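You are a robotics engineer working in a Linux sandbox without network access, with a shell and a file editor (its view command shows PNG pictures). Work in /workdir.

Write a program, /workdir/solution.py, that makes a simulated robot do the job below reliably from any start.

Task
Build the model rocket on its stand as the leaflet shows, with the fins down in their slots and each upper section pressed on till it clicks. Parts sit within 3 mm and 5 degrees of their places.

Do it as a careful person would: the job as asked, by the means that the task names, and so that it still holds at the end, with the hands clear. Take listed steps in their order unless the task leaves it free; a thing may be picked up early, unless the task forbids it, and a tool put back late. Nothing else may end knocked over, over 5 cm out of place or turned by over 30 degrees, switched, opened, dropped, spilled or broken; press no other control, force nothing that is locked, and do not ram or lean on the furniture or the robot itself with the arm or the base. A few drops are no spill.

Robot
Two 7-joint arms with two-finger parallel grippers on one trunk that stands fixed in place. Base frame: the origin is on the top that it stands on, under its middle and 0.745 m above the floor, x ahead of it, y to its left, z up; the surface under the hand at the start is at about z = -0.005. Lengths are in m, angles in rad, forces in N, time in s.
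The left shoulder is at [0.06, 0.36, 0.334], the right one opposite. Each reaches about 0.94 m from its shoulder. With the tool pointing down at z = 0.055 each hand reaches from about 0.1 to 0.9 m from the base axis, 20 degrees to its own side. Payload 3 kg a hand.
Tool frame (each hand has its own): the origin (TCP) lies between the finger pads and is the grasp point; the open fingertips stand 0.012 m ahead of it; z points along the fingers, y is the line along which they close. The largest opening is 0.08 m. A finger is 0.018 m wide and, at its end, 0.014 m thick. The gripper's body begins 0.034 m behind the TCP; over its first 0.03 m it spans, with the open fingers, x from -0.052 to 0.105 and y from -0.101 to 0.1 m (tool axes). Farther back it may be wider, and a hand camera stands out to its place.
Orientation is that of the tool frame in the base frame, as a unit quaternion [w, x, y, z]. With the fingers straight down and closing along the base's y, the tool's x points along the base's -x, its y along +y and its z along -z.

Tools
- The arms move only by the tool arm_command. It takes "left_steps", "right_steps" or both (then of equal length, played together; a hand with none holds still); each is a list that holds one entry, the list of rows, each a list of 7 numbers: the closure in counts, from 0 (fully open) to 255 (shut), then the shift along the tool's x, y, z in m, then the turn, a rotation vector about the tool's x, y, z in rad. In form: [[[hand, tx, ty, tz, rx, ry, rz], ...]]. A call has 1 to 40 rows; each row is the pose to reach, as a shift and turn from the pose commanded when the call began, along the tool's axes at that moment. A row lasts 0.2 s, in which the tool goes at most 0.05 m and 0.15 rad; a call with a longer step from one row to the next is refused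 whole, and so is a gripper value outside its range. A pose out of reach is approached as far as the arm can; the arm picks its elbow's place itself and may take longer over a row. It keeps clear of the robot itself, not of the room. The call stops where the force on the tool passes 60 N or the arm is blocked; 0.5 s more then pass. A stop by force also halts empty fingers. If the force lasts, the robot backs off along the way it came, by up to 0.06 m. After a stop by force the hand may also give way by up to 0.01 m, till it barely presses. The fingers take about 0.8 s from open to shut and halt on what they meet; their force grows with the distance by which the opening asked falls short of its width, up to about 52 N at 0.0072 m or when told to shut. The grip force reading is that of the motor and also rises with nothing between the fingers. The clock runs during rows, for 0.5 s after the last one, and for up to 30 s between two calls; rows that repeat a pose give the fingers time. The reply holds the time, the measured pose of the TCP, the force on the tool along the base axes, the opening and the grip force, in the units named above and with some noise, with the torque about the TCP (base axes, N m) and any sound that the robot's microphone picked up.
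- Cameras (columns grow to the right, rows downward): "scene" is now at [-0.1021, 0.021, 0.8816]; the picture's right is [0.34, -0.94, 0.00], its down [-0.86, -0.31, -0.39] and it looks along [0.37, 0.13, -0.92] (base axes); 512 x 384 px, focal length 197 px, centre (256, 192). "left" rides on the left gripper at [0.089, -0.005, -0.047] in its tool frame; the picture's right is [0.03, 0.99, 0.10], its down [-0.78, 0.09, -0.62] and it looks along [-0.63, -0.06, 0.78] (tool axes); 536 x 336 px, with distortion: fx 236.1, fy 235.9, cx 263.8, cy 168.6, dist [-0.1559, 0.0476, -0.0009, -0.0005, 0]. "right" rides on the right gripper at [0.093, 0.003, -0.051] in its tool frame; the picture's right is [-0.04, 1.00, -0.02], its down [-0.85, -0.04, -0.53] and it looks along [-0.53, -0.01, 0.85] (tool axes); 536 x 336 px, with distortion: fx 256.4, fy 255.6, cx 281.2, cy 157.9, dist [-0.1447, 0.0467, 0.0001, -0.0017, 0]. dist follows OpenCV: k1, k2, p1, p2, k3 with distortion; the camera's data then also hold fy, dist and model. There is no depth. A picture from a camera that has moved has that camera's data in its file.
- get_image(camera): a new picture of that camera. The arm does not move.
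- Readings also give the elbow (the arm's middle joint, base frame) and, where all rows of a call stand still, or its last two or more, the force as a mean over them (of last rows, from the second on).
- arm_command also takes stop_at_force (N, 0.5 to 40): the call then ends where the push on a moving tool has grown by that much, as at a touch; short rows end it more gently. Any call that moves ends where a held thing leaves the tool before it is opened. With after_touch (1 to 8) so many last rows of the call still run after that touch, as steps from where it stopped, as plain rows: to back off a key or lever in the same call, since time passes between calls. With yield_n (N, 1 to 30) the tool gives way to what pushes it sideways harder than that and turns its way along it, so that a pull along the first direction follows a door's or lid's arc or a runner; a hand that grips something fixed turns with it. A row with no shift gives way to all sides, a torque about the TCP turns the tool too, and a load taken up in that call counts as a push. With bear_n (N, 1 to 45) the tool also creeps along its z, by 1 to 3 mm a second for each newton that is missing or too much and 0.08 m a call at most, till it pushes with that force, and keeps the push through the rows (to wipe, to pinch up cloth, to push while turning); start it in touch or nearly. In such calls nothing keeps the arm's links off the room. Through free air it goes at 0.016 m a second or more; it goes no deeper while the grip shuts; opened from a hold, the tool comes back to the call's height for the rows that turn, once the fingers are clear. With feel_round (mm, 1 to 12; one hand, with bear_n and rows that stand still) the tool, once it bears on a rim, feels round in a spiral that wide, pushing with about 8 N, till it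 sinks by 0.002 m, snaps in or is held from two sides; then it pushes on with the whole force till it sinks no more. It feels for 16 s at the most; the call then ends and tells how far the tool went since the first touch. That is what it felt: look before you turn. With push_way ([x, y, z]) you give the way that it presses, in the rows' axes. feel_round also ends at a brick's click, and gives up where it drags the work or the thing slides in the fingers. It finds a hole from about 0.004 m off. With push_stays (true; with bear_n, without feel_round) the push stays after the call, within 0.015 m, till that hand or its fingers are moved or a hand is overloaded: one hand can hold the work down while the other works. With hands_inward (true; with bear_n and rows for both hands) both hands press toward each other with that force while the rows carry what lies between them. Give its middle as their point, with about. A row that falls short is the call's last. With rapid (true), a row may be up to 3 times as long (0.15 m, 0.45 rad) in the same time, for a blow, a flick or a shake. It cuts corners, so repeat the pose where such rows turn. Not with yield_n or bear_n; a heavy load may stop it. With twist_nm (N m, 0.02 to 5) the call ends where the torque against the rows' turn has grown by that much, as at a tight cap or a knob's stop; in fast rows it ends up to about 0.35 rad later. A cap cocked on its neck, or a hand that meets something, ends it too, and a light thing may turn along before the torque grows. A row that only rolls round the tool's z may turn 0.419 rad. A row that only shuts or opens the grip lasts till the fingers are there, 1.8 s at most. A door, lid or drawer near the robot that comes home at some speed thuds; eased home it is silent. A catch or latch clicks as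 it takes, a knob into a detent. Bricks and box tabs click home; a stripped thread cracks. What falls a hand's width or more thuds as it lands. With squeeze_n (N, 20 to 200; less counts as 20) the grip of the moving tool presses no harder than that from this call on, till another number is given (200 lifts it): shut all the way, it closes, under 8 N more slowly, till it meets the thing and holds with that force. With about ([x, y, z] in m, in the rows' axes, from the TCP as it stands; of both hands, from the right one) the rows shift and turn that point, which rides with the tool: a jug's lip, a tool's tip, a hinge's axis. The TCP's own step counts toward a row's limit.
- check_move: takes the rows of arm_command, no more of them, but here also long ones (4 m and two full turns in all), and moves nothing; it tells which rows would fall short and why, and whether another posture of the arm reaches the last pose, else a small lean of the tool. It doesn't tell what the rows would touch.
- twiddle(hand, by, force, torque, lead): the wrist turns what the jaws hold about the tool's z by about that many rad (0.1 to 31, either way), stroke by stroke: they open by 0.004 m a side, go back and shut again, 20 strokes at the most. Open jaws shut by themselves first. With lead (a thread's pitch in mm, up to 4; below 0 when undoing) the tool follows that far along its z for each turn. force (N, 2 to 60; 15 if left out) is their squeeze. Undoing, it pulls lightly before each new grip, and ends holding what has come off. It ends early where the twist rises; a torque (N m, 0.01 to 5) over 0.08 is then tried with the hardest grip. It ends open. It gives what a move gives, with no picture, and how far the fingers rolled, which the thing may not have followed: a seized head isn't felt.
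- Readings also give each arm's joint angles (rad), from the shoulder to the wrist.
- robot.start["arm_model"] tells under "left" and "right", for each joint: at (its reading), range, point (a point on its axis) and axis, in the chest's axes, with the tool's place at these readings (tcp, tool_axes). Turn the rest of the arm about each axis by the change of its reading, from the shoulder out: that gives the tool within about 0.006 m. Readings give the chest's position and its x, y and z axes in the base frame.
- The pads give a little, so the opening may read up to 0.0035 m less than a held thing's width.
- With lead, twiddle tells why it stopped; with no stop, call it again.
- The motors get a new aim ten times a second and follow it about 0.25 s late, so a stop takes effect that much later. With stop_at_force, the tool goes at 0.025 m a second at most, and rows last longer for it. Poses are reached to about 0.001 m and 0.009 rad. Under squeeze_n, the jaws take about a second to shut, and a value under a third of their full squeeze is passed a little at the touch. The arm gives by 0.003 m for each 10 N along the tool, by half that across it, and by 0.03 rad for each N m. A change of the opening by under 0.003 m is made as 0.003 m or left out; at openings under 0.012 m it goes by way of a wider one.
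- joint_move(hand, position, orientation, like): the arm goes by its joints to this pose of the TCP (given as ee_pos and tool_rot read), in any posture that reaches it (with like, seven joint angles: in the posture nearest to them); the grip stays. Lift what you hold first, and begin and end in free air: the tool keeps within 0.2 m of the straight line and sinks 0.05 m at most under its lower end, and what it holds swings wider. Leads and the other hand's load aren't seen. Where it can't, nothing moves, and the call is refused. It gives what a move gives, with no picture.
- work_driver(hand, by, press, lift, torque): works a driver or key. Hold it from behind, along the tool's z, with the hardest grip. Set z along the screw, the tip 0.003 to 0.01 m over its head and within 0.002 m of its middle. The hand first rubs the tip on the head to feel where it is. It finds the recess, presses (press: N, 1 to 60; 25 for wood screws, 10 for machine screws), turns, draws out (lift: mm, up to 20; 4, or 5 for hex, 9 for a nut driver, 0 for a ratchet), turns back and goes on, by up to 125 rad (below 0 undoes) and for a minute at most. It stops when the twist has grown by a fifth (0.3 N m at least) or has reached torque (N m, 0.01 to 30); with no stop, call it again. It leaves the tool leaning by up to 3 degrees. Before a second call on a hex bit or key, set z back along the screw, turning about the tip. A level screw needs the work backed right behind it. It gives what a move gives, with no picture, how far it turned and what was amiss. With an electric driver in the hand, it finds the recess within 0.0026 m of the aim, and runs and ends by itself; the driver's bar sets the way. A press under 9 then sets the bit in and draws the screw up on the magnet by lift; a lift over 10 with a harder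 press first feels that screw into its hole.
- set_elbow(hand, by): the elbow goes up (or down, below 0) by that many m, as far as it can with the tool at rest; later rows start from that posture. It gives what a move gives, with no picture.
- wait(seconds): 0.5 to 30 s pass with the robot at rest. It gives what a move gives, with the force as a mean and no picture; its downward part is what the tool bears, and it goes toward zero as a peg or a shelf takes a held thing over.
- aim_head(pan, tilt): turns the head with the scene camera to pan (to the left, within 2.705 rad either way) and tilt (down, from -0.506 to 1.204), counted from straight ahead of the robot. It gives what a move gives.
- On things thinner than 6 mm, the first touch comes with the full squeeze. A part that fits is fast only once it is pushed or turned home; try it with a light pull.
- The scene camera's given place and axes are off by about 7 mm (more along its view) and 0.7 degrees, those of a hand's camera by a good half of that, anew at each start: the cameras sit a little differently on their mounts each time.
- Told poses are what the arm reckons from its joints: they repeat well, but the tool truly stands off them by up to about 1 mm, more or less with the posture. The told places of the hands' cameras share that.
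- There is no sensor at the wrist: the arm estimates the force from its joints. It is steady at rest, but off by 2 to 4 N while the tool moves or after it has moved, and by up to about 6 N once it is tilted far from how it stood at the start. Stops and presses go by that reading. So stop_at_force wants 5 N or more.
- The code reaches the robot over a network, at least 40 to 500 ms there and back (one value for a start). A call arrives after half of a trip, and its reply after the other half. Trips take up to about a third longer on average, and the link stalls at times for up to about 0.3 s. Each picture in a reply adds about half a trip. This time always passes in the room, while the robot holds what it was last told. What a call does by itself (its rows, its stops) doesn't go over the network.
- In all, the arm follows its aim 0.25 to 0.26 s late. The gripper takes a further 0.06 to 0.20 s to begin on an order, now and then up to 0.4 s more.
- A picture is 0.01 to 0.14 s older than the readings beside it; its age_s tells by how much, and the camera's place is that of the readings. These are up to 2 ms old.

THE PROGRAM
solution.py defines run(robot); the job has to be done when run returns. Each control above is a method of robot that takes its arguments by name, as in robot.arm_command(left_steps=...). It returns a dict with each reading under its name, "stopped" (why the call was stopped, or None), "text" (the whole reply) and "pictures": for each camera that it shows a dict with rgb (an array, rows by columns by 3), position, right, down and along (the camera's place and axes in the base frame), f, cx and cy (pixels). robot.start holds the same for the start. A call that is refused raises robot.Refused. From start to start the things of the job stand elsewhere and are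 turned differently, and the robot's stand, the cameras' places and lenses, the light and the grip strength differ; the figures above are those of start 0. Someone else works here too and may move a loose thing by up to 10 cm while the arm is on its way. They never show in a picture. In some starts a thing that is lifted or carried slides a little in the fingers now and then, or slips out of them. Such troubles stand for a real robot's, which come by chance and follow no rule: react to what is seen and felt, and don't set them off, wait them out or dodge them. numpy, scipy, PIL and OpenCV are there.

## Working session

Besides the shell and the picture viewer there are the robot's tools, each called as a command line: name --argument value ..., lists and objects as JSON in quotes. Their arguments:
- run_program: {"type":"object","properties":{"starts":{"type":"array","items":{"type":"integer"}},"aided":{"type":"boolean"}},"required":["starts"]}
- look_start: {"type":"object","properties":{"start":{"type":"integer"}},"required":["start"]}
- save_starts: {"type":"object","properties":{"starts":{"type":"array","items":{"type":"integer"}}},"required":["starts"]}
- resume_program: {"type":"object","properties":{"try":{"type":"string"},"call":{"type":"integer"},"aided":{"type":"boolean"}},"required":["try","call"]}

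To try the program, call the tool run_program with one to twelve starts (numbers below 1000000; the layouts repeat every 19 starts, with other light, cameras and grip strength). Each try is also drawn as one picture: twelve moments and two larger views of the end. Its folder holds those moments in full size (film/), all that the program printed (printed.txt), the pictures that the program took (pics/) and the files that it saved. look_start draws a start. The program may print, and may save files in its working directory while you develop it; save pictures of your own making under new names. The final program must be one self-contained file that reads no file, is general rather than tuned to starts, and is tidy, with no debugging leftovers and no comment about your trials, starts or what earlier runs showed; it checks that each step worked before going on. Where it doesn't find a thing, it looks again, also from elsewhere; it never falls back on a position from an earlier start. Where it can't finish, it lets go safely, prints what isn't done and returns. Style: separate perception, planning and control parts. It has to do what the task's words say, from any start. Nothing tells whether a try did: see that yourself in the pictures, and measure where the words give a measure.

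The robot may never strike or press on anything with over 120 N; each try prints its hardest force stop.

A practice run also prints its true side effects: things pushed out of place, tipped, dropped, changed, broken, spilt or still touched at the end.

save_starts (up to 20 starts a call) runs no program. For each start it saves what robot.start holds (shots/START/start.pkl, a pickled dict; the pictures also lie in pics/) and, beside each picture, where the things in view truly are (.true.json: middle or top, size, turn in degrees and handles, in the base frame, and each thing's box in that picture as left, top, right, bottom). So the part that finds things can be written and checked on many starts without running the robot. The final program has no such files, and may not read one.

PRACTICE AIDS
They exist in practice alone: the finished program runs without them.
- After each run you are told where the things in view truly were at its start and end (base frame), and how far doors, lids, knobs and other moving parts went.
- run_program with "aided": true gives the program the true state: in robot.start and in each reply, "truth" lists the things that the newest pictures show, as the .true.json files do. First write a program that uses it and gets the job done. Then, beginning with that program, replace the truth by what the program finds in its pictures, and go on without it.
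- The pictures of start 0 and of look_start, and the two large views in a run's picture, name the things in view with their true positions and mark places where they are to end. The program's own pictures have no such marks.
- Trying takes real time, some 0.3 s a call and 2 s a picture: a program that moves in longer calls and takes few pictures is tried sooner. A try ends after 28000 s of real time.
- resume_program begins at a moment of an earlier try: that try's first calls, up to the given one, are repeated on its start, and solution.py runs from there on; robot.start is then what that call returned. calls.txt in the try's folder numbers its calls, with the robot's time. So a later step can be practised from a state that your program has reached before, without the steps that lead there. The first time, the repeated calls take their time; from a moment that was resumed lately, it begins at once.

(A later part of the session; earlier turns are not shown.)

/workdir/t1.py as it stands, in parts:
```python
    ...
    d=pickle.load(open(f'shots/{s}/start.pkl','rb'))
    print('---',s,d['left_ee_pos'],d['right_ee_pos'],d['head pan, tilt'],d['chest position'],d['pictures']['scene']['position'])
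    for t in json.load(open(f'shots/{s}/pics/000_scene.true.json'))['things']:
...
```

View /workdir/v/a.png

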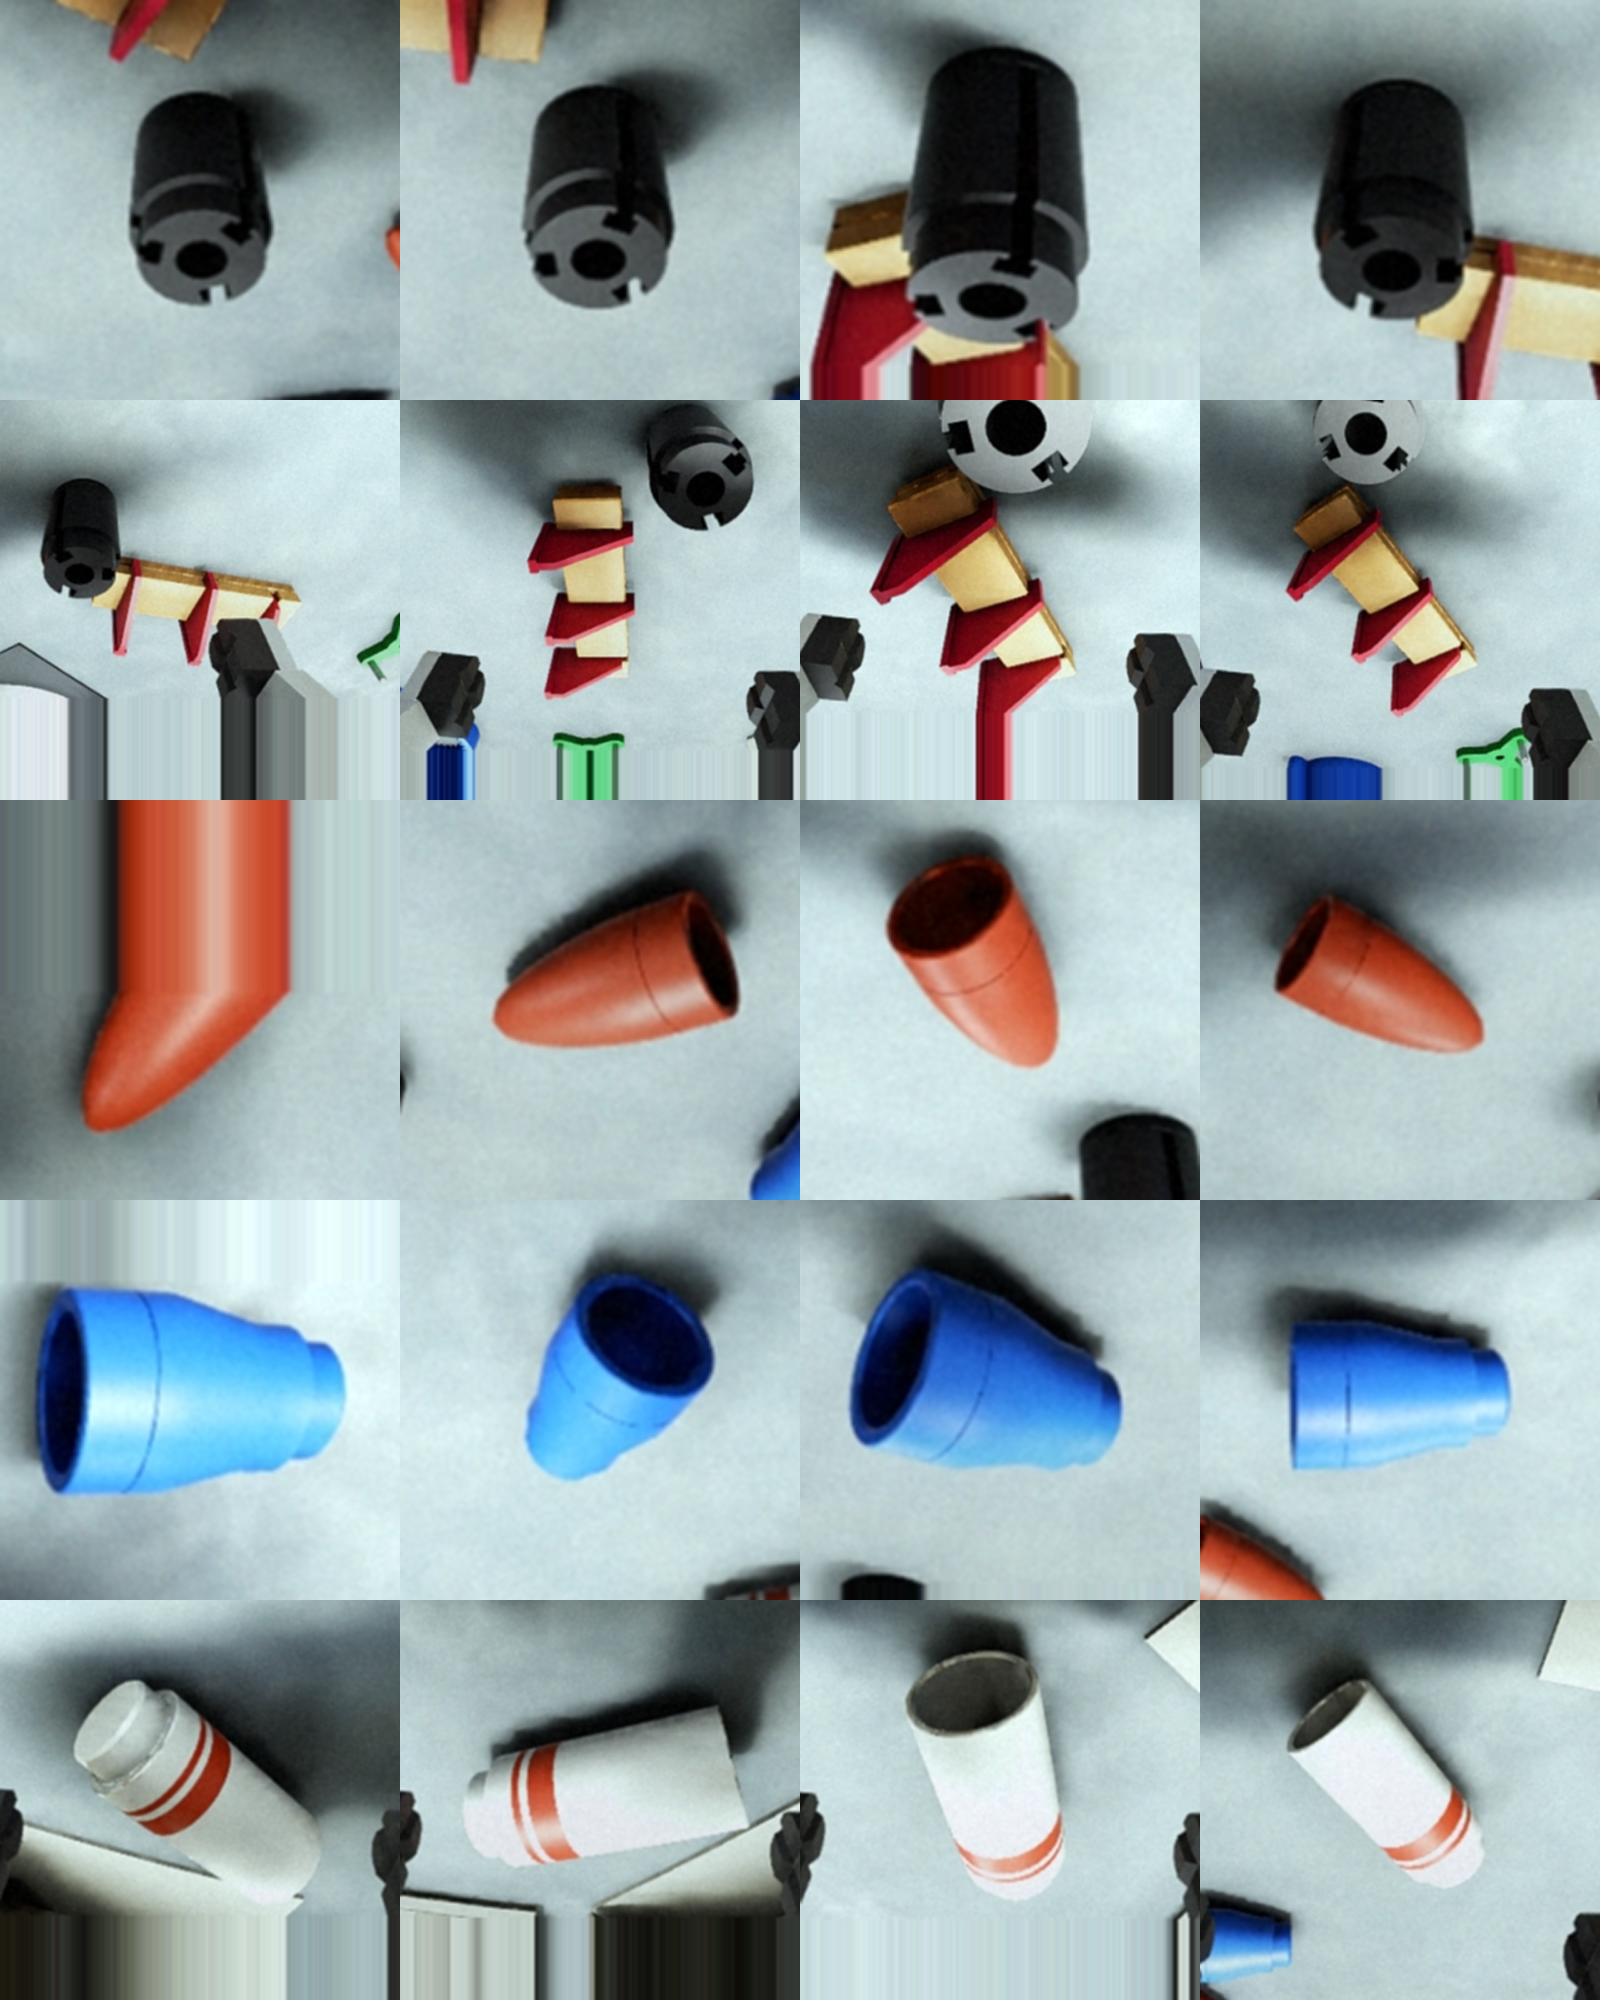

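```bash
cd /workdir; mkdir -p src; cat > src/10_geometry.py <<'E'
# ======================================================================================
# Geometry helpers. A pose is a 4 x 4 matrix; most helpers also take stacks of poses.
# ======================================================================================

UP = np.array([0.0, 0.0, 1.0])
SIDES = ("left", "right")


def other(side):
    return "right" if side == "left" else "left"


def unit(v):
    v = np.asarray(v, float)
    return v / np.maximum(np.linalg.norm(v, axis=-1, keepdims=True), 1e-12)


def norm(v):
    return np.linalg.norm(v, axis=-1)


def wrap(angle, period=2 * np.pi):
    return (angle + period / 2) % period - period / 2


def pose(rotation=None, position=(0, 0, 0)):
    T = np.eye(4)
    if rotation is not None:
        T[:3, :3] = rotation
    T[:3, 3] = position
    return T


def shift(*offset):
    return pose(None, offset[0] if len(offset) == 1 else offset)


def turn(axis, angle):
    """Turn about the axis 'x', 'y' or 'z'; an array of angles gives a stack."""
    angle = np.asarray(angle, float)
    i, j = {"x": (1, 2), "y": (2, 0), "z": (0, 1)}[axis]
    T = np.zeros(angle.shape + (4, 4))
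    T[...] = np.eye(4)
    T[..., i, i] = T[..., j, j] = np.cos(angle)
    T[..., j, i] = np.sin(angle)
    T[..., i, j] = -T[..., j, i]
    return T


def inv(T):
    out = np.zeros_like(T)
    out[..., :3, :3] = np.swapaxes(T[..., :3, :3], -1, -2)
    out[..., :3, 3] = -(out[..., :3, :3] @ T[..., :3, 3:])[..., 0]
    out[..., 3, 3] = 1
    return out


def apply(T, points):
    return np.asarray(points, float) @ T[:3, :3].T + T[:3, 3]


def from_step(step):
    """Pose of a shift (first three numbers) and a rotation vector (last three)."""
    return pose(cv2.Rodrigues(np.asarray(step[3:6], float))[0], step[:3])


def to_step(T):
    return np.r_[T[:3, 3], Rotation.from_matrix(T[:3, :3]).as_rotvec()]


def between(A, B, step, angle):
    """Poses on the straight way from A to B, at most that far apart; B is the last."""
    way = to_step(inv(A) @ B)
    count = max(1, int(np.ceil(max(norm(way[:3]) / step, norm(way[3:]) / angle))))
    return [A @ from_step(way * (i + 1) / count) for i in range(count)]


def frame(z, x_hint, position=(0, 0, 0)):
    """Pose with that z axis whose x axis lies nearest to the hint."""
    z = unit(z)
    y = np.cross(z, x_hint)
    y = unit(y if norm(y) > 1e-6 else np.cross(z, np.roll(x_hint, 1)))
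    return pose(np.stack([np.cross(y, z), y, z], 1), position)


def heading(angle):
    return np.array([np.cos(angle), np.sin(angle), 0.0])


def bearing(v):
    return np.arctan2(v[1], v[0])


def angle_between(a, b):
    return np.arccos(np.clip(np.sum(unit(a) * unit(b), -1), -1, 1))


E
cat > src/00_head.py <<'E'
"""Builds the model rocket on its stand."""

import itertools

import cv2
import numpy as np
from scipy import ndimage
from scipy.optimize import least_squares
from scipy.spatial.transform import Rotation

E
cat > src/40_kin.py <<'E'
# ======================================================================================
# PLANNING: arm kinematics
# ======================================================================================

class Kinematics:
    """One seven-joint arm. Angles q are Denavit-Hartenberg angles, not the readings."""

    UPPER, FORE, ELBOW, WRIST, TOOL = 0.316, 0.384, 0.0825, 0.088, 0.207

    def __init__(self, start, side):
        model = start["arm_model"][side]
        mirror = -1 if side == "left" else 1
        self.sign = np.array([mirror, 1, mirror, -1, mirror, -1, mirror])
        self.zero = np.array([0, 0, 0, 0, 0, np.pi, mirror * np.pi / 4])
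        ends = self.from_reading(np.array(model["range"]).T)
        self.low, self.high = ends.min(0), ends.max(0)
        self.shoulder = np.add(start["chest position"], model["point"][0])
        half = np.pi / 2
        table = [(0, 0, 0), (0, 0, -half), (0, self.UPPER, half), (self.ELBOW, 0, half),
                 (-self.ELBOW, self.FORE, -half), (0, 0, half), (self.WRIST, 0, half)]
        self.links = [turn("x", twist) @ shift(a, 0, d) for a, d, twist in table]
        self.links[0] = shift(self.shoulder)
        self.flange = shift(0, 0, self.TOOL) @ turn("z", np.pi - self.zero[6])

    def from_reading(self, reading):
        return np.asarray(reading) * self.sign + self.zero

    def to_reading(self, q):
        return (q - self.zero) * self.sign

    def frames(self, q):
        """Poses of the seven links and of the tool: shape (..., 8, 4, 4)."""
        turns = turn("z", q)
        T, out = np.eye(4), []
        for i, link in enumerate(self.links):
            T = T @ link @ turns[..., i, :, :]
            out.append(T)
        return np.stack(out + [T @ self.flange], -3)

    def tool(self, q):
        return self.frames(q)[..., 7, :, :]

    def slack(self, q):
        """How far the joint nearest to its end still is from it."""
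        return np.minimum(q - self.low, self.high - q).min(-1)

    def jacobian(self, frames):
        axes = frames[..., :7, :3, 2]
        levers = frames[..., 7:, :3, 3] - frames[..., :7, :3, 3]
        return np.swapaxes(np.concatenate([np.cross(axes, levers), axes], -1), -1, -2)

    def postures(self, tools, count=40, slack=0.05):
        """Postures that reach the stacked tool poses, and the pose's index for each."""
        last = np.linspace(self.low[6] + slack, self.high[6] - slack, count + 2)[1:-1]
        T6 = (tools @ inv(self.flange))[:, None] @ inv(self.links[6] @ turn("z", last))
        index = np.repeat(np.arange(len(tools)), count)
        q7 = np.tile(last, len(tools))
        T6 = T6.reshape(-1, 4, 4)
        v = np.einsum("nji,nj->ni", T6[:, :3, :3], self.shoulder - T6[:, :3, 3])
        upper, fore = np.hypot(self.UPPER, self.ELBOW), np.hypot(self.FORE, self.ELBOW)
        cosine = (upper ** 2 + fore ** 2 - norm(v) ** 2) / (2 * upper * fore)
        q4 = (np.arccos(np.clip(cosine, -1, 1)) + np.arctan2(self.FORE, self.ELBOW)
              + np.arctan2(self.UPPER, self.ELBOW) - 2 * np.pi)
        wx = self.ELBOW - self.ELBOW * np.cos(q4) - self.UPPER * np.sin(q4)
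        wz = -self.FORE + self.ELBOW * np.sin(q4) - self.UPPER * np.cos(q4)
        sine = wz / np.maximum(norm(v[:, :2]), 1e-9)
        ok = (abs(cosine) < 1) & (abs(sine) < 1) & (q4 > self.low[3] + slack)
        T6, v, q4, q7, wx, sine, index = (a[ok] for a in (T6, v, q4, q7, wx, sine, index))
        found = []
        for total in (np.arcsin(sine), np.pi - np.arcsin(sine)):
            q6 = (total - np.arctan2(v[:, 1], v[:, 0])) % (2 * np.pi)
            ux = v[:, 0] * np.cos(q6) - v[:, 1] * np.sin(q6)
            q5 = wrap(np.arctan2(0, wx) - np.arctan2(-v[:, 2], ux))
            R = T6 @ inv(self.links[3] @ turn("z", q4) @ self.links[4] @ turn("z", q5)
                         @ self.links[5] @ turn("z", q6))
            for s in (1, -1):
                q1 = np.arctan2(s * R[:, 1, 2], s * R[:, 0, 2])
                q2 = s * np.arccos(np.clip(R[:, 2, 2], -1, 1))
                q3 = np.arctan2(s * R[:, 2, 1], -s * R[:, 2, 0])
                found.append(np.stack([q1, q2, q3, q4, q5, q6, q7], 1))
        q, index = np.concatenate(found), np.tile(index, 4)
        ok = self.slack(q) > slack
        return q[ok], index[ok]

    def follow(self, q, tools, rounds=2):
        """Postures that reach nearby tool poses with the least joint motion."""
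        for _ in range(rounds):
            frames = self.frames(q)
            T, J = frames[..., 7, :, :], self.jacobian(frames)
            spin = np.cross(T[..., :3, :3], tools[..., :3, :3], axis=-2).sum(-1) / 2
            error = np.concatenate([tools[..., :3, 3] - T[..., :3, 3], spin], -1)
            Jt = np.swapaxes(J, -1, -2)
            q = q + (Jt @ np.linalg.solve(J @ Jt + 1e-5 * np.eye(6), error[..., None]))[..., 0]
        return q


E
cat src/00_head.py src/10_geometry.py src/40_kin.py > dev/k.py; cat > t4.py <<'E'
import sys,pickle,time; sys.path.insert(0,'dev')
from k import *
np.set_printoptions(precision=4,suppress=True,linewidth=200)
st=pickle.load(open('shots/2/start.pkl','rb'))
D=pickle.load(open('runs/003_start2/data.pkl','rb'))
def rp(r,s):
    q=r[s+'_tool_rot']; return pose(Rotation.from_quat(q[1:]+q[:1]).as_matrix(),r[s+'_ee_pos'])
for s in SIDES:
    K=Kinematics(st,s)
    for r in [st]+[d['read'] for d in D[::4]]:
        q=K.from_reading(r[s+'_joint angles']); T=rp(r,s)
        Q,_=K.postures(T[None],200,0)
        print(s,to_step(inv(K.tool(q))@T),len(Q),abs(Q-q).max(1).min(),abs(K.tool(Q)-T).max())
E
python3 t4.py
```

```text
left [ 0.0001 -0.0001  0.0005 -0.0012  0.0023 -0.0002] 110 0.061146939981591736 3.3484790677862773e-15
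left [-0.0004 -0.0002 -0.0004  0.     -0.001   0.0011] 133 0.001326660782721395 5.145425222844236e-16
left [-0.0004 -0.0002 -0.0004  0.     -0.001   0.0011] 133 0.001326660782721395 5.145425222844236e-16
left [-0.0003 -0.0002 -0.0004  0.     -0.001   0.0011] 133 0.001254256588776717 4.479905654586706e-16
left [-0.0004 -0.0002 -0.0004  0.     -0.001   0.0011] 133 0.001326660782721395 5.145425222844236e-16
left [-0.0004 -0.0002 -0.0004  0.     -0.001   0.0011] 133 0.001326660782721395 5.145425222844236e-16
left [-0.0001 -0.0001 -0.0003  0.0004 -0.0003  0.    ] 127 0.013262407434222634 4.677050100851672e-16
right [ 0.0001 -0.0006  0.0005 -0.0011  0.0015  0.001 ] 122 0.028445675055983013 1.5768636396629176e-15
right [ 0.0005 -0.0001 -0.0004 -0.0006 -0.0007  0.002 ] 48 2.231382214314598 1.1867676980026332e-15
right [-0.0001  0.0007 -0.0002 -0.0001 -0.0007  0.0012] 117 0.3529528192677378 1.2442304131443649e-15
right [-0.0001  0.0002 -0.0002  0.001   0.0002  0.0009] 98 0.06037466434250227 7.683198695318527e-16
right [-0.0002  0.0003  0.0001 -0.0012 -0.0003  0.    ] 117 1.8432503066633688 2.9291890094040873e-15
right [ 0.     -0.0003 -0.0002  0.0005 -0.0002  0.0006] 92 0.009576679481377859 5.663408075668358e-16
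right [ 0.0005 -0.0001 -0.0007  0.0003 -0.0001 -0.0002] 43 0.07190549599110418 6.106226635438361e-16
```

```bash
cd /workdir; cat > dev/x0.py <<'E'
import pickle,time
np.set_printoptions(precision=3,suppress=True,linewidth=200)
def rp(r,s):
    q=r[s+'_tool_rot']; return pose(Rotation.from_quat(q[1:]+q[:1]).as_matrix(),r[s+'_ee_pos'])
def jm(robot,K,s,q):
    T=K.tool(q); qq=Rotation.from_matrix(T[:3,:3]).as_quat()
    try:
        return robot.joint_move(hand=s,position=T[:3,3].tolist(),orientation=np.roll(qq,1).tolist(),like=K.to_reading(q).tolist())
    except robot.Refused as e:
        print('refused',e); return None
def extra(r): return [l for l in r['text'].split('\n') if not l.startswith(('left_','right_','chest','head','time','left joints','right joints'))]
E
cat dev/k.py dev/x0.py > solution.py; cat >> solution.py <<'E'
def run(robot):
    K={s:Kinematics(robot.start,s) for s in SIDES}
    r=robot.arm_command(left_steps=[[[0,0,0,-0.04*i,0,0,0] for i in range(1,5)]],right_steps=[[[0,0,0,-0.04*i,0,0,0] for i in range(1,5)]])
    rng=np.random.default_rng(0)
    log=[]
    for s in ('right','left'):
        o=other(s); m=1 if o=='left' else -1
        r=jm(robot,K[o],o,np.array([m*1.3,-0.3,0,-1.9,0,1.6,-m*0.78]))
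        print(r['text'])
        n=0
        while n<25:
            T=shift(rng.uniform([0.2,-0.2,0.33],[0.4,0.2,0.45]))@turn('z',rng.uniform(-3.14,3.14))@turn('y',np.pi+rng.uniform(-1,1))
            Q,_=K[s].postures(T[None],60,0.25)
            if not len(Q): continue
            Q=Q[K[s].frames(Q)[:,2:,2,3].min(1)>0.36]
            if not len(Q): continue
            q=Q[rng.integers(len(Q))]; n+=1
            q0=K[s].from_reading(r[s+'_joint angles']); t0=r['time_s']; w=time.time()
            r2=jm(robot,K[s],s,q)
            if r2 is None:
                print('  ',q0,q); log.append(('ref',s,q0,q)); continue
            r=r2; q1=K[s].from_reading(r[s+'_joint angles'])
            print('jm',q,'err',abs(q1-q).max().round(3),'dq',abs(q1-q0).max().round(2),'dt',round(r['time_s']-t0,1),round(time.time()-w,1),extra(r))
            log.append(('jm',s,q0,q,q1,r['time_s']-t0))
            for N,sc in ((5,0),(rng.choice([3,12]),1)):
                d=np.r_[unit(rng.normal(size=3))*0.07,unit(rng.normal(size=3))*0.2]*sc
                r=robot.arm_command(**{s+'_steps':[[[0]+(d*(i+1)/N).tolist() for i in range(N)]]})
                q2=K[s].from_reading(r[s+'_joint angles'])
                qp=q1
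                for Tt in between(K[s].tool(q1),K[s].tool(q2),0.005,0.02): qp=K[s].follow(qp,Tt)
                print('    ac',N,sc,'dq',q2-q1,'vs minnorm',q2-qp,extra(r))
                log.append(('ac',s,q1,q2,N,d)); q1=q2
    pickle.dump(log,open('log.pkl','wb'))
    print('.'*3000)
E
sed -i "s/print('.'\*3000)/print(' '*2500)/" solution.py
```

```text
(no output)
```

run_program --starts '[16]'

```text
start 16: the program ran to its end; ended at 424 s after 143 calls; force stops 0; side effects: none; picture: runs/004_start16/film.png
truly, at the start (base frame, m): rocket stand middle [0.223, -0.053, 0.026], turned -119.0 degrees; fin can middle [0.094, -0.205, 0.02], turned -2.0 degrees; rocket fin middle [0.36, -0.158, 0.019], turned 22.0 degrees; rocket fin middle [0.377, -0.207, 0.019], turned 22.0 degrees; rocket fin middle [0.396, -0.254, 0.019], turned 22.0 degrees; body tube middle [0.437, -0.056, 0.011], turned -42.0 degrees; payload bay middle [0.189, 0.129, 0.009], turned -71.0 degrees; nose cone middle [0.112, 0.087, 0.005], turned 46.0 degrees; leaflet middle [0.633, -0.038, 0.113], turned -79.0 degrees; planet carrier middle [0.537, -0.493, 0.003], turned -28.0 degrees; leaflet middle [0.697, -0.506, 0.113], turned -88.0 degrees; ring gear middle [0.356, -0.49, 0.005], turned -42.0 degrees; quadcopter frame middle [0.835, 0.189, 0.006], turned 162.0 degrees; gearbox bridge middle [0.545, -0.65, -0.006], turned -87.0 degrees; gearbox base middle [0.433, -0.662, 0.018], turned -85.0 degrees; leaflet middle [0.478, 0.362, 0.113], turned 96.0 degrees
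truly, at the end (base frame, m): rocket stand middle [0.223, -0.053, 0.026], turned -119.0 degrees; fin can middle [0.094, -0.205, 0.02], turned -2.0 degrees; rocket fin middle [0.36, -0.158, 0.019], turned 22.0 degrees; rocket fin middle [0.377, -0.207, 0.019], turned 22.0 degrees; rocket fin middle [0.396, -0.254, 0.019], turned 22.0 degrees; body tube middle [0.437, -0.056, 0.011], turned -42.0 degrees; payload bay middle [0.189, 0.129, 0.009], turned -71.0 degrees; nose cone middle [0.112, 0.087, 0.005], turned 46.0 degrees
```

```bash
cd /workdir; grep -vE "^(left_|right_|chest|head)" runs/004_start16/printed.txt | cut -c1-250 | head -64
```

```text
time_s: 5.6
jm [ 1.017  0.409 -0.381 -1.354  0.499  0.928  1.242] err 0.011 dq 1.22 dt 3.1 1.4 []
    ac 5 0 dq [-0.002  0.     0.     0.     0.     0.    -0.001] vs minnorm [-0.001 -0.     0.001 -0.    -0.     0.     0.   ] []
    ac 12 1 dq [ 0.002  0.04   0.058 -0.133  0.082  0.018 -0.076] vs minnorm [-0.01  -0.001  0.012 -0.001 -0.003  0.002  0.003] []
jm [-0.101 -0.96   1.203 -2.565  0.049  2.627 -1.242] err 0.079 dq 2.36 dt 4.3 1.9 []
    ac 5 0 dq [ 0.     0.002 -0.001  0.002  0.002 -0.001  0.002] vs minnorm [ 0.  0. -0.  0. -0. -0.  0.] []
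    ac 12 1 dq [-0.143 -0.014  0.089  0.143 -0.106  0.09  -0.012] vs minnorm [ 0.004  0.011 -0.004  0.001 -0.024 -0.001  0.017] []
jm [-1.094  0.746  2.062 -2.451  0.154  2.187  2.441] err 0.002 dq 3.64 dt 6.0 2.4 []
    ac 5 0 dq [-0.001  0.001  0.002 -0.001  0.     0.     0.   ] vs minnorm [-0. -0.  0.  0.  0. -0. -0.] []
    ac 3 1 dq [-0.047  0.171  0.089 -0.152  0.     0.003 -0.077] vs minnorm [ 0.     0.    -0.    -0.    -0.001  0.     0.   ] []
jm [-1.07   0.588  2.122 -2.235  0.431  1.824  2.184] err 0.023 dq 0.36 dt 1.7 0.8 []
    ac 5 0 dq [ 0.     0.002  0.    -0.001  0.     0.001  0.   ] vs minnorm [ 0.001  0.001 -0.    -0.    -0.001  0.     0.   ] []
    ac 3 1 dq [-0.01   0.016  0.154  0.099 -0.094 -0.003  0.049] vs minnorm [ 0.008  0.006 -0.005 -0.    -0.007  0.002  0.006] []
jm [ 0.923 -0.691 -0.001 -2.663 -1.019  1.951 -0.557] err 0.028 dq 2.82 dt 5.8 2.4 []
    ac 5 0 dq [0.    0.    0.    0.    0.    0.    0.002] vs minnorm [ 0.  0. -0.  0. -0. -0.  0.] []
    ac 3 1 dq [ 0.018  0.094  0.171  0.052 -0.089 -0.037  0.143] vs minnorm [-0.01  -0.001  0.008 -0.     0.003  0.004 -0.002] []
jm [-0.39  -1.423  0.901 -2.436  0.982  1.743 -2.441] err 0.082 dq 2.01 dt 3.8 1.6 []
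    ac 5 0 dq [0.001 0.    0.    0.    0.    0.    0.002] vs minnorm [ 0.     0.001 -0.    -0.    -0.     0.001  0.   ] []
    ac 12 1 dq [ 0.187 -0.096 -0.022 -0.316  0.136  0.23  -0.023] vs minnorm [ 0.047  0.054 -0.011 -0.007 -0.045  0.058  0.029] []
refused it found no way there; nothing moved
   [-0.131 -1.438  0.88  -2.765  1.051  2.056 -2.414] [ 2.334  1.287 -2.138 -2.153  0.716  0.717  0.3  ]
jm [-0.301  1.114  1.832 -1.785 -0.248  0.88   1.927] err 0.076 dq 4.27 dt 7.1 2.7 []
    ac 5 0 dq [ 0.     0.    -0.002  0.     0.     0.     0.   ] vs minnorm [-0. -0. -0. -0.  0.  0. -0.] []
    ac 12 1 dq [ 0.018 -0.01   0.06   0.078  0.15   0.098  0.047] vs minnorm [-0.001 -0.003 -0.001 -0.     0.002  0.    -0.003] []
jm [ 0.927  0.289  0.35  -1.646 -0.081  1.03   0.814] err 0.01 dq 1.5 dt 3.5 1.7 []
    ac 5 0 dq [-0.002  0.     0.     0.     0.     0.     0.001] vs minnorm [-0.001  0.     0.001  0.    -0.    -0.     0.   ] []
    ac 12 1 dq [ 0.026  0.128 -0.011  0.152 -0.264 -0.02  -0.104] vs minnorm [-0.003  0.     0.003  0.    -0.001 -0.     0.001] []
jm [-1.13   0.136  2.279 -2.369 -0.672  3.016 -1.756] err 0.099 dq 2.42 dt 4.3 1.9 []
    ac 5 0 dq [ 0.     0.     0.     0.     0.002 -0.002  0.002] vs minnorm [-0. -0.  0. -0.  0.  0. -0.] []
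    ac 3 1 dq [ 0.042  0.367  0.03  -0.104 -0.017 -0.22  -0.211] vs minnorm [ 0.013  0.008 -0.012  0.002 -0.018 -0.006  0.012] []
jm [-0.151 -0.362  1.455 -2.008 -0.19   2.12  -0.985] err 0.006 dq 0.93 dt 2.7 1.2 []
    ac 5 0 dq [ 0.     0.001  0.002  0.    -0.001  0.    -0.002] vs minnorm [ 0.  0.  0.  0. -0. -0.  0.] []
    ac 12 1 dq [ 0.054 -0.005 -0.018 -0.059 -0.02   0.008 -0.021] vs minnorm [ 0.001  0.004 -0.     0.    -0.005 -0.001  0.004] ['right hand out of reach, approached as far as the arm can: row 6 (row 6: the arm would meet the other arm; short by 0.00
jm [ 2.043 -1.471 -0.897 -2.468 -0.914  1.294 -0.043] err 0.01 dq 2.34 dt 4.8 2.2 []
    ac 5 0 dq [ 0.     0.     0.002  0.     0.     0.    -0.002] vs minnorm [-0.  0. -0. -0.  0.  0. -0.] []
    ac 12 1 dq [ 0.091  0.094 -0.065  0.147 -0.047  0.128  0.121] vs minnorm [-0.007  0.009 -0.001 -0.001  0.006  0.009 -0.005] []
jm [ 2.197 -0.871 -0.86  -2.305 -0.755  1.715 -1.328] err 0.054 dq 1.43 dt 3.0 1.3 []
    ac 5 0 dq [-0.001 -0.002 -0.002 -0.002  0.     0.002  0.001] vs minnorm [ 0. -0. -0.  0. -0. -0.  0.] []
    ac 3 1 dq [-0.063 -0.064  0.154 -0.24  -0.141  0.082  0.117] vs minnorm [-0.004  0.003  0.003 -0.     0.003  0.003 -0.002] []
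jm [-0.334 -1.222  1.105 -2.569  0.863  2.177 -2.098] err 0.083 dq 2.37 dt 4.9 2.3 []
    ac 5 0 dq [0.    0.002 0.001 0.    0.    0.002 0.   ] vs minnorm [ 0.001  0.001 -0.    -0.    -0.001  0.001  0.001] []
    ac 3 1 dq [ 0.262 -0.094 -0.195 -0.125  0.063 -0.089 -0.059] vs minnorm [ 0.  0. -0. -0. -0.  0.  0.] []
refused it found no way there; nothing moved
   [-0.024 -1.237  0.892 -2.705  0.843  2.151 -2.098] [ 0.048 -0.913  1.104 -2.283  0.182  2.077 -1.242]
jm [ 0.053  0.785  1.496 -1.423 -0.278  1.463  2.27 ] err 0.027 dq 4.38 dt 7.4 2.9 []
    ac 5 0 dq [ 0.    -0.002  0.    -0.002  0.     0.    -0.002] vs minnorm [ 0.    -0.001 -0.001 -0.     0.001  0.    -0.001] []
    ac 12 1 dq [-0.07  -0.016 -0.04  -0.01  -0.063  0.138  0.009] vs minnorm [ 0.    -0.004 -0.004 -0.     0.005  0.001 -0.003] []
jm [-0.49  -0.743  1.    -2.111  0.108  1.212 -0.128] err 0.002 dq 2.42 dt 4.4 1.8 []
    ac 5 0 dq [0.    0.    0.002 0.    0.    0.    0.002] vs minnorm [ 0.  0. -0. -0. -0.  0.  0.] []
    ac 12 1 dq [-0.039  0.158 -0.051  0.025 -0.097  0.102 -0.201] vs minnorm [ 0.005  0.004 -0.003 -0.    -0.003  0.     0.004] []
jm [-1.178  0.616  2.315 -2.646 -1.16   2.76  -1.499] err 0.054 dq 1.41 dt 3.6 1.5 []
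    ac 5 0 dq [ 0.002  0.    -0.002  0.     0.002 -0.001  0.   ] vs minnorm [ 0.001  0.    -0.001  0.    -0.001 -0.001  0.   ] []
    ac 12 1 dq [-0.089  0.142  0.148 -0.058 -0.133  0.048  0.121] vs minnorm [ 0.002  0.001 -0.001  0.    -0.001 -0.001  0.001] []
jm [ 1.359 -0.908 -0.2   -2.531 -0.219  1.536  0.214] err 0.045 dq 2.59 dt 5.2 2.3 []
    ac 5 0 dq [-0.002  0.     0.     0.     0.     0.     0.   ] vs minnorm [-0.001  0.     0.001 -0.     0.     0.    -0.001] []
    ac 3 1 dq [-0.064  0.15  -0.012  0.18  -0.143 -0.152 -0.075] vs minnorm [-0.013  0.002  0.008 -0.001  0.004  0.003 -0.006] []
jm [-0.683  0.485  2.012 -1.996 -0.231  1.446 -1.756] err 0.054 dq 2.17 dt 4.9 3.0 []
    ac 5 0 dq [ 0.002  0.     0.     0.002  0.    -0.001  0.   ] vs minnorm [ 0.001  0.001 -0.     0.    -0.001 -0.     0.001] []
    ac 12 1 dq [ 0.01   0.089  0.071 -0.18  -0.02   0.246 -0.002] vs minnorm [ 0.001  0.001 -0.001  0.    -0.001 -0.     0.001] []
jm [-0.967  1.4    2.235 -2.738 -1.093  1.946 -1.927] err 0.012 dq 0.81 dt 2.4 1.0 []
    ac 5 0 dq [ 0.002 -0.002  0.     0.002  0.002  0.     0.002] vs minnorm [-0. -0.  0. -0.  0.  0. -0.] []
    ac 12 1 dq [0.14  0.    0.004 0.066 0.042 0.124 0.089] vs minnorm [ 0.002  0.002 -0.     0.    -0.002 -0.002  0.001] []
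jm [-0.708 -0.541  1.698 -1.679  0.066  1.532 -0.385] err 0.009 dq 1.94 dt 4.3 1.8 []
    ac 5 0 dq [-0.001  0.     0.    -0.002  0.     0.    -0.002] vs minnorm [ 0. -0. -0.  0.  0. -0. -0.] []
```

```bash
cd /workdir; grep -E "^(left_ee|left_joint|right_ee|right_joint)" runs/004_start16/printed.txt; grep -A1 -E "refused" runs/004_start16/printed.txt | cut -c1-200;  grep -E "\['" runs/004_start16/printed.txt | cut -c120-400; cat > t5.py <<'E'
import sys,pickle,time; sys.path.insert(0,'dev')
from k import *
np.set_printoptions(precision=3,suppress=True,linewidth=200)
st=pickle.load(open('shots/2/start.pkl','rb'))
L=pickle.load(open('runs/004_start16/log.pkl','rb'))
K={s:Kinematics(st,s) for s in SIDES}
for l in L:
    k=K[l[1]]
    if l[0] in('ref','jm'):
        Q=l[2]+(l[3]-l[2])*np.linspace(0,1,40)[:,None]; P=k.tool(Q)[:,:3,3]
        d=unit(P[-1]-P[0]); t=np.clip((P-P[0])@d,0,norm(P[-1]-P[0])); dev=norm(P-P[0]-t[:,None]*d).max()
        print(l[0],l[1],P[0],P[-1],'dev %.2f sink %.2f'%(dev,min(P[0,2],P[-1,2])-P[:,2].min()), 'dq %.2f'%abs(l[3]-l[2]).max(), '%.1f err %.2f'%(l[5],abs(l[4]-l[3]).max()) if l[0]=='jm' else '')
E
python3 t5.py
```

```text
left_ee_pos: [0.1828, 0.8029, 0.5248]
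left_joint angles: [-1.26, -0.3, -0.035, 1.901, -0.007, 1.541, -0.002]
right_ee_pos: [0.498, -0.4499, 0.4114]
right_joint angles: [-0.211, -0.353, 0.007, 2.239, 0.003, 1.255, -0.206]
left_ee_pos: [0.1831, 0.8033, 0.5249]
left_joint angles: [-1.255, -0.3, -0.038, 1.899, -0.009, 1.541, 0.0]
right_ee_pos: [0.183, -0.8032, 0.5244]
right_joint angles: [-1.246, -0.3, -0.047, 1.901, -0.01, 1.539, 0.003]
refused it found no way there; nothing moved
   [-0.131 -1.438  0.88  -2.765  1.051  2.056 -2.414] [ 2.334  1.287 -2.138 -2.153  0.716  0.717  0.3  ]
--
refused it found no way there; nothing moved
   [-0.024 -1.237  0.892 -2.705  0.843  2.151 -2.098] [ 0.048 -0.913  1.104 -2.283  0.182  2.077 -1.242]
--
refused it found no way there; nothing moved
   [ 0.442  1.084 -2.04  -2.028  0.986  0.88   2.554] [ 0.754 -1.364 -1.184 -1.778 -1.031  1.321 -2.013]
refused it found no way there; nothing moved
   [ 0.442  1.084 -2.04  -2.028  0.986  0.88   2.554] [ 0.596 -1.012 -1.253 -1.79  -0.809  1.413 -2.441]
--
refused it found no way there; nothing moved
   [-1.993 -1.166  1.065 -2.087  0.607  1.128  1.461] [ 1.153 -1.389 -1.071 -1.584 -0.9    0.938  0.557]
  0.004] ['right hand out of reach, approached as far as the arm can: row 6 (row 6: the arm would meet the other arm; short by 0.008 m and 0.017 rad)']
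  0.159] ['right hand out of reach, approached as far as the arm can: row 9 (row 9: the arm would meet the other arm; short by 0.005 m and 0.017 rad)']
jm right [ 0.498 -0.45   0.411] [0.382 0.043 0.417] dev 0.08 sink 0.00 dq 1.23 3.1 err 0.01
jm right [0.341 0.057 0.362] [0.329 0.046 0.376] dev 0.08 sink 0.00 dq 2.41 4.3 err 0.08
jm right [0.34  0.107 0.41 ] [0.264 0.038 0.37 ] dev 0.18 sink 0.17 dq 3.64 6.0 err 0.00
jm right [0.199 0.013 0.379] [0.221 0.052 0.441] dev 0.01 sink 0.00 dq 0.37 1.7 err 0.02
jm right [0.201 0.067 0.506] [ 0.386 -0.154  0.417] dev 0.26 sink 0.21 dq 2.81 5.8 err 0.03
jm right [ 0.361 -0.09   0.429] [ 0.308 -0.023  0.442] dev 0.10 sink 0.00 dq 2.08 3.8 err 0.08
ref right [ 0.308 -0.081  0.402] [ 0.225 -0.084  0.4  ] dev 0.18 sink 0.18 dq 3.02 
jm right [ 0.308 -0.081  0.402] [ 0.258 -0.035  0.428] dev 0.20 sink 0.15 dq 4.34 7.1 err 0.08
jm right [ 0.236 -0.005  0.488] [0.216 0.061 0.363] dev 0.06 sink 0.05 dq 1.51 3.5 err 0.01
jm right [0.283 0.082 0.354] [0.269 0.198 0.368] dev 0.07 sink 0.03 dq 2.47 4.3 err 0.10
jm right [0.233 0.15  0.405] [0.218 0.193 0.398] dev 0.10 sink 0.09 dq 0.93 2.7 err 0.01
jm right [0.205 0.182 0.377] [ 0.345 -0.165  0.377] dev 0.27 sink 0.00 dq 2.33 4.8 err 0.01
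jm right [ 0.392 -0.117  0.399] [0.292 0.003 0.425] dev 0.01 sink 0.00 dq 1.40 3.0 err 0.05
jm right [ 0.232 -0.009  0.39 ] [ 0.367 -0.047  0.369] dev 0.15 sink 0.00 dq 2.41 4.9 err 0.08
ref right [ 0.301 -0.055  0.391] [0.228 0.082 0.428] dev 0.01 sink 0.00 dq 0.86 
jm right [ 0.301 -0.055  0.391] [0.285 0.192 0.447] dev 0.13 sink 0.05 dq 4.37 7.4 err 0.03
jm right [0.354 0.196 0.437] [ 0.317 -0.151  0.442] dev 0.02 sink 0.01 dq 2.42 4.4 err 0.00
jm right [ 0.376 -0.189  0.444] [0.225 0.091 0.364] dev 0.22 sink 0.15 dq 1.45 3.6 err 0.05
jm right [0.188 0.078 0.422] [ 0.205 -0.134  0.436] dev 0.30 sink 0.29 dq 2.62 5.2 err 0.04
jm right [ 0.263 -0.153  0.471] [0.23  0.036 0.413] dev 0.12 sink 0.11 dq 2.20 4.9 err 0.05
jm right [0.171 0.059 0.383] [ 0.221 -0.019  0.377] dev 0.02 sink 0.02 dq 0.80 2.4 err 0.01
jm right [0.184 0.02  0.422] [0.293 0.13  0.412] dev 0.10 sink 0.07 dq 1.95 4.3 err 0.01
jm right [0.282 0.173 0.428] [ 0.398 -0.094  0.43 ] dev 0.28 sink 0.00 dq 2.97 6.0 err 0.03
jm right [ 0.412 -0.077  0.364] [0.234 0.031 0.394] dev 0.18 sink 0.00 dq 2.82 4.9 err 0.04
jm right [0.202 0.081 0.43 ] [0.334 0.013 0.431] dev 0.07 sink 0.00 dq 1.81 3.9 err 0.06
jm left [0.183 0.803 0.525] [ 0.21  -0.121  0.406] dev 0.35 sink 0.00 dq 3.49 6.7 err 0.05
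jm left [ 0.177 -0.182  0.403] [ 0.255 -0.055  0.399] dev 0.11 sink 0.00 dq 4.10 6.6 err 0.03
jm left [ 0.196 -0.085  0.375] [ 0.369 -0.167  0.435] dev 0.13 sink 0.00 dq 4.06 6.6 err 0.05
jm left [ 0.351 -0.229  0.408] [ 0.229 -0.194  0.382] dev 0.23 sink 0.20 dq 2.44 5.1 err 0.01
jm left [ 0.241 -0.157  0.324] [0.302 0.038 0.417] dev 0.03 sink 0.00 dq 1.69 3.4 err 0.01
jm left [ 0.288 -0.004  0.361] [0.256 0.171 0.38 ] dev 0.21 sink 0.20 dq 2.29 5.3 err 0.01
jm left [0.299 0.201 0.426] [0.292 0.102 0.388] dev 0.17 sink 0.16 dq 3.11 6.1 err 0.01
ref left [0.343 0.056 0.4  ] [ 0.276 -0.152  0.381] dev 0.08 sink 0.00 dq 4.57 
ref left [0.343 0.056 0.4  ] [ 0.246 -0.142  0.42 ] dev 0.07 sink 0.01 dq 4.99 
jm left [0.343 0.056 0.4  ] [0.227 0.066 0.42 ] dev 0.03 sink 0.00 dq 2.85 5.7 err 0.04
jm left [0.174 0.036 0.386] [ 0.223 -0.101  0.427] dev 0.02 sink 0.02 dq 1.31 2.8 err 0.02
jm left [ 0.181 -0.055  0.396] [ 0.258 -0.04   0.446] dev 0.16 sink 0.00 dq 3.14 6.0 err 0.10
jm left [ 0.328 -0.031  0.443] [ 0.333 -0.112  0.399] dev 0.07 sink 0.06 dq 2.25 4.8 err 0.02
jm left [ 0.296 -0.075  0.352] [ 0.33  -0.09   0.421] dev 0.01 sink 0.00 dq 3.84 6.2 err 0.03
jm left [ 0.366 -0.067  0.476] [0.366 0.01  0.445] dev 0.08 sink 0.00 dq 1.56 3.6 err 0.04
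jm left [ 0.431 -0.007  0.465] [0.293 0.093 0.398] dev 0.09 sink 0.00 dq 3.53 5.9 err 0.06
jm left [0.346 0.098 0.443] [ 0.252 -0.101  0.423] dev 0.02 sink 0.00 dq 1.30 2.8 err 0.02
jm left [ 0.315 -0.098  0.449] [0.271 0.095 0.401] dev 0.21 sink 0.00 dq 2.55 5.1 err 0.07
jm left [0.255 0.031 0.425] [ 0.274 -0.115  0.379] dev 0.02 sink 0.00 dq 1.64 3.4 err 0.05
jm left [ 0.309 -0.176  0.37 ] [ 0.203 -0.051  0.37 ] dev 0.21 sink 0.00 dq 1.97 4.2 err 0.05
jm left [ 0.24  -0.089  0.324] [ 0.31  -0.082  0.385] dev 0.01 sink 0.00 dq 1.95 3.7 err 0.01
jm left [ 0.345 -0.06   0.328] [0.379 0.144 0.394] dev 0.09 sink 0.03 dq 1.92 4.1 err 0.09
jm left [0.375 0.21  0.419] [0.354 0.177 0.396] dev 0.26 sink 0.00 dq 2.95 5.8 err 0.05
ref left [0.408 0.22  0.407] [ 0.368 -0.045  0.428] dev 0.49 sink 0.00 dq 3.15 
jm left [0.408 0.22  0.407] [0.336 0.083 0.412] dev 0.18 sink 0.05 dq 2.90 6.2 err 0.01
```

View /workdir/runs/004_start16/film.png

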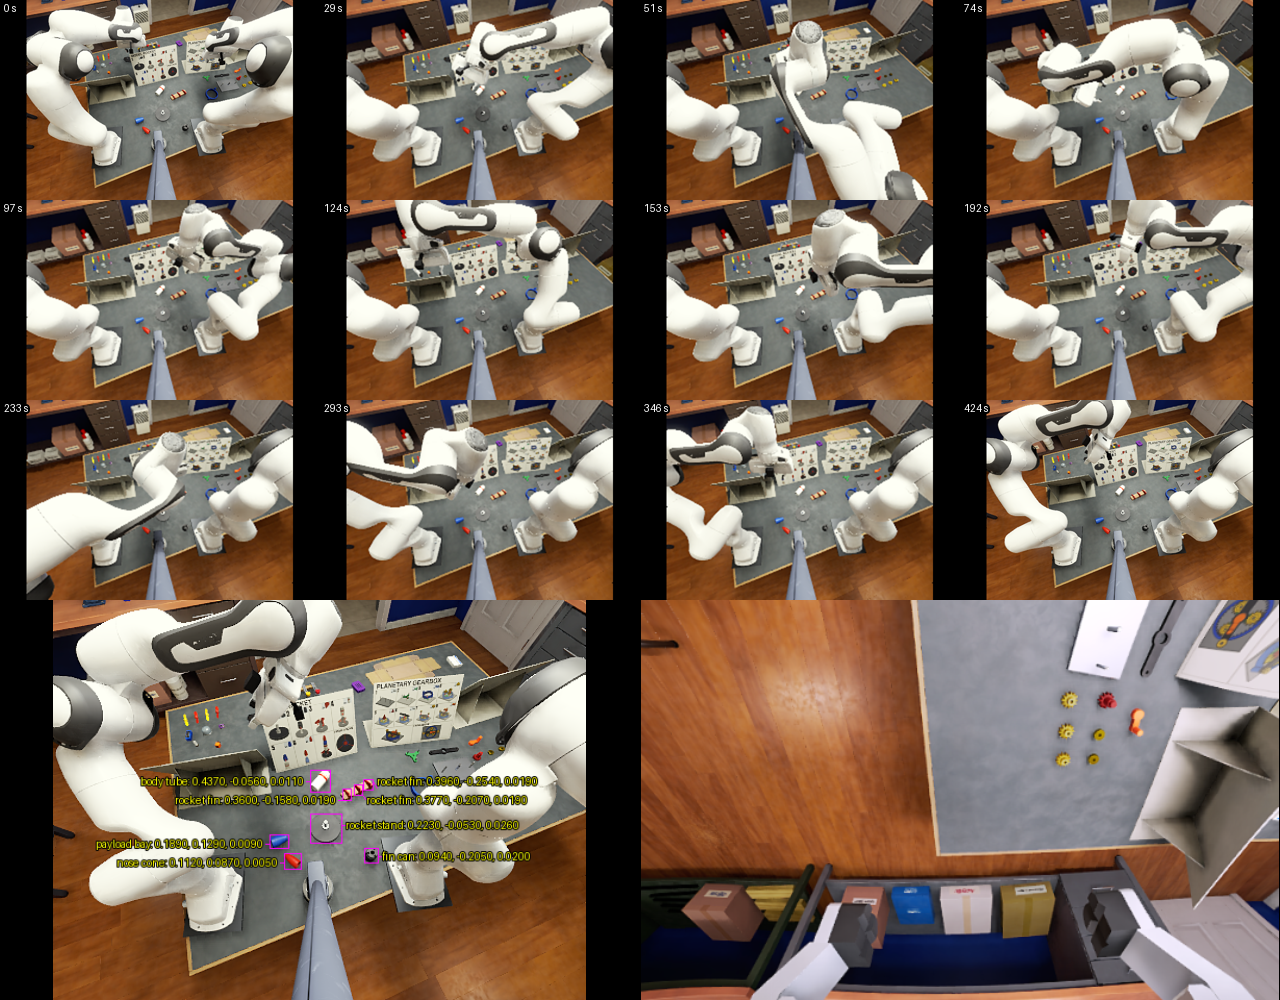

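```bash
cd /workdir; cat dev/k.py dev/x0.py > solution.py; cat >> solution.py <<'E'
def run(robot):
    K={s:Kinematics(robot.start,s) for s in SIDES}
    M={}
    for s in SIDES:
        p=robot.start['pictures'][s]; U,_,V=np.linalg.svd(np.stack([p['right'],p['down'],p['along']],1)); M[s]=inv(rp(robot.start,s))@pose(U@V,p['position'])
    S={}
    S['r']=robot.arm_command(left_steps=[[[0,0,0,-0.04*i,0,0,0] for i in range(1,5)]],right_steps=[[[0,0,0,-0.04*i,0,0,0] for i in range(1,5)]])
    data=[]
    def to(s,T):
        q0=K[s].from_reading(S['r'][s+'_joint angles'])
        Q,_=K[s].postures(T[None],100,0.1)
        Q=Q[K[s].frames(Q)[:,2:4,2,3].min(1)>0.4]
        for q in Q[np.argsort(norm(Q-q0))][::4][:5]:
            r=jm(robot,K[s],s,q)
            if r: S['r']=r; return
        print('fail',s,T)
    def snap(s,tag):
        r=robot.get_image(camera=s); data.append(dict(tag=tag,side=s,pic=r['pictures'][s],read={k:v for k,v in S['r'].items() if k!='pictures'}))
    for s in SIDES:
        o=other(s); m=1 if s=='left' else -1
        to(o,shift(0.35,-m*0.12,0.35)@turn('y',np.pi))
        to(s,frame([0,-m,0],[-m,0,0],[0.33,m*0.11,0.40])@inv(M[s]))
        for yaw,g in ((0,0),(m*1.57,0),(m*1.57,255),(m*3.14,128)):
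            to(o,shift(0.35,-m*0.12,0.35)@turn('z',yaw)@turn('y',np.pi))
            S['r']=robot.arm_command(**{o+'_steps':[[[g,0,0,0,0,0,0]]*2]})
            snap(s,'hand')
    r=jm(robot,K['left'],'left',np.array([1.3,-0.3,0,-1.9,0,1.6,-0.78]))
    to('right',frame([-1,0.3,-0.5],[0,-1,0],[0.3,-0.1,0.3])@inv(M['right'])); snap('right','pole')
    to('right',frame([-1,-0.8,-0.7],[1,-1,0],[0.2,0.14,0.25])@inv(M['right'])); snap('right','pole')
    to('right',frame([-1,0.5,0.0],[0,-1,0],[0.4,-0.2,0.6])@inv(M['right'])); snap('right','pole')
    pickle.dump(data,open('data.pkl','wb'))
    print(' '*2500)
E
```

```text
(no output)
```

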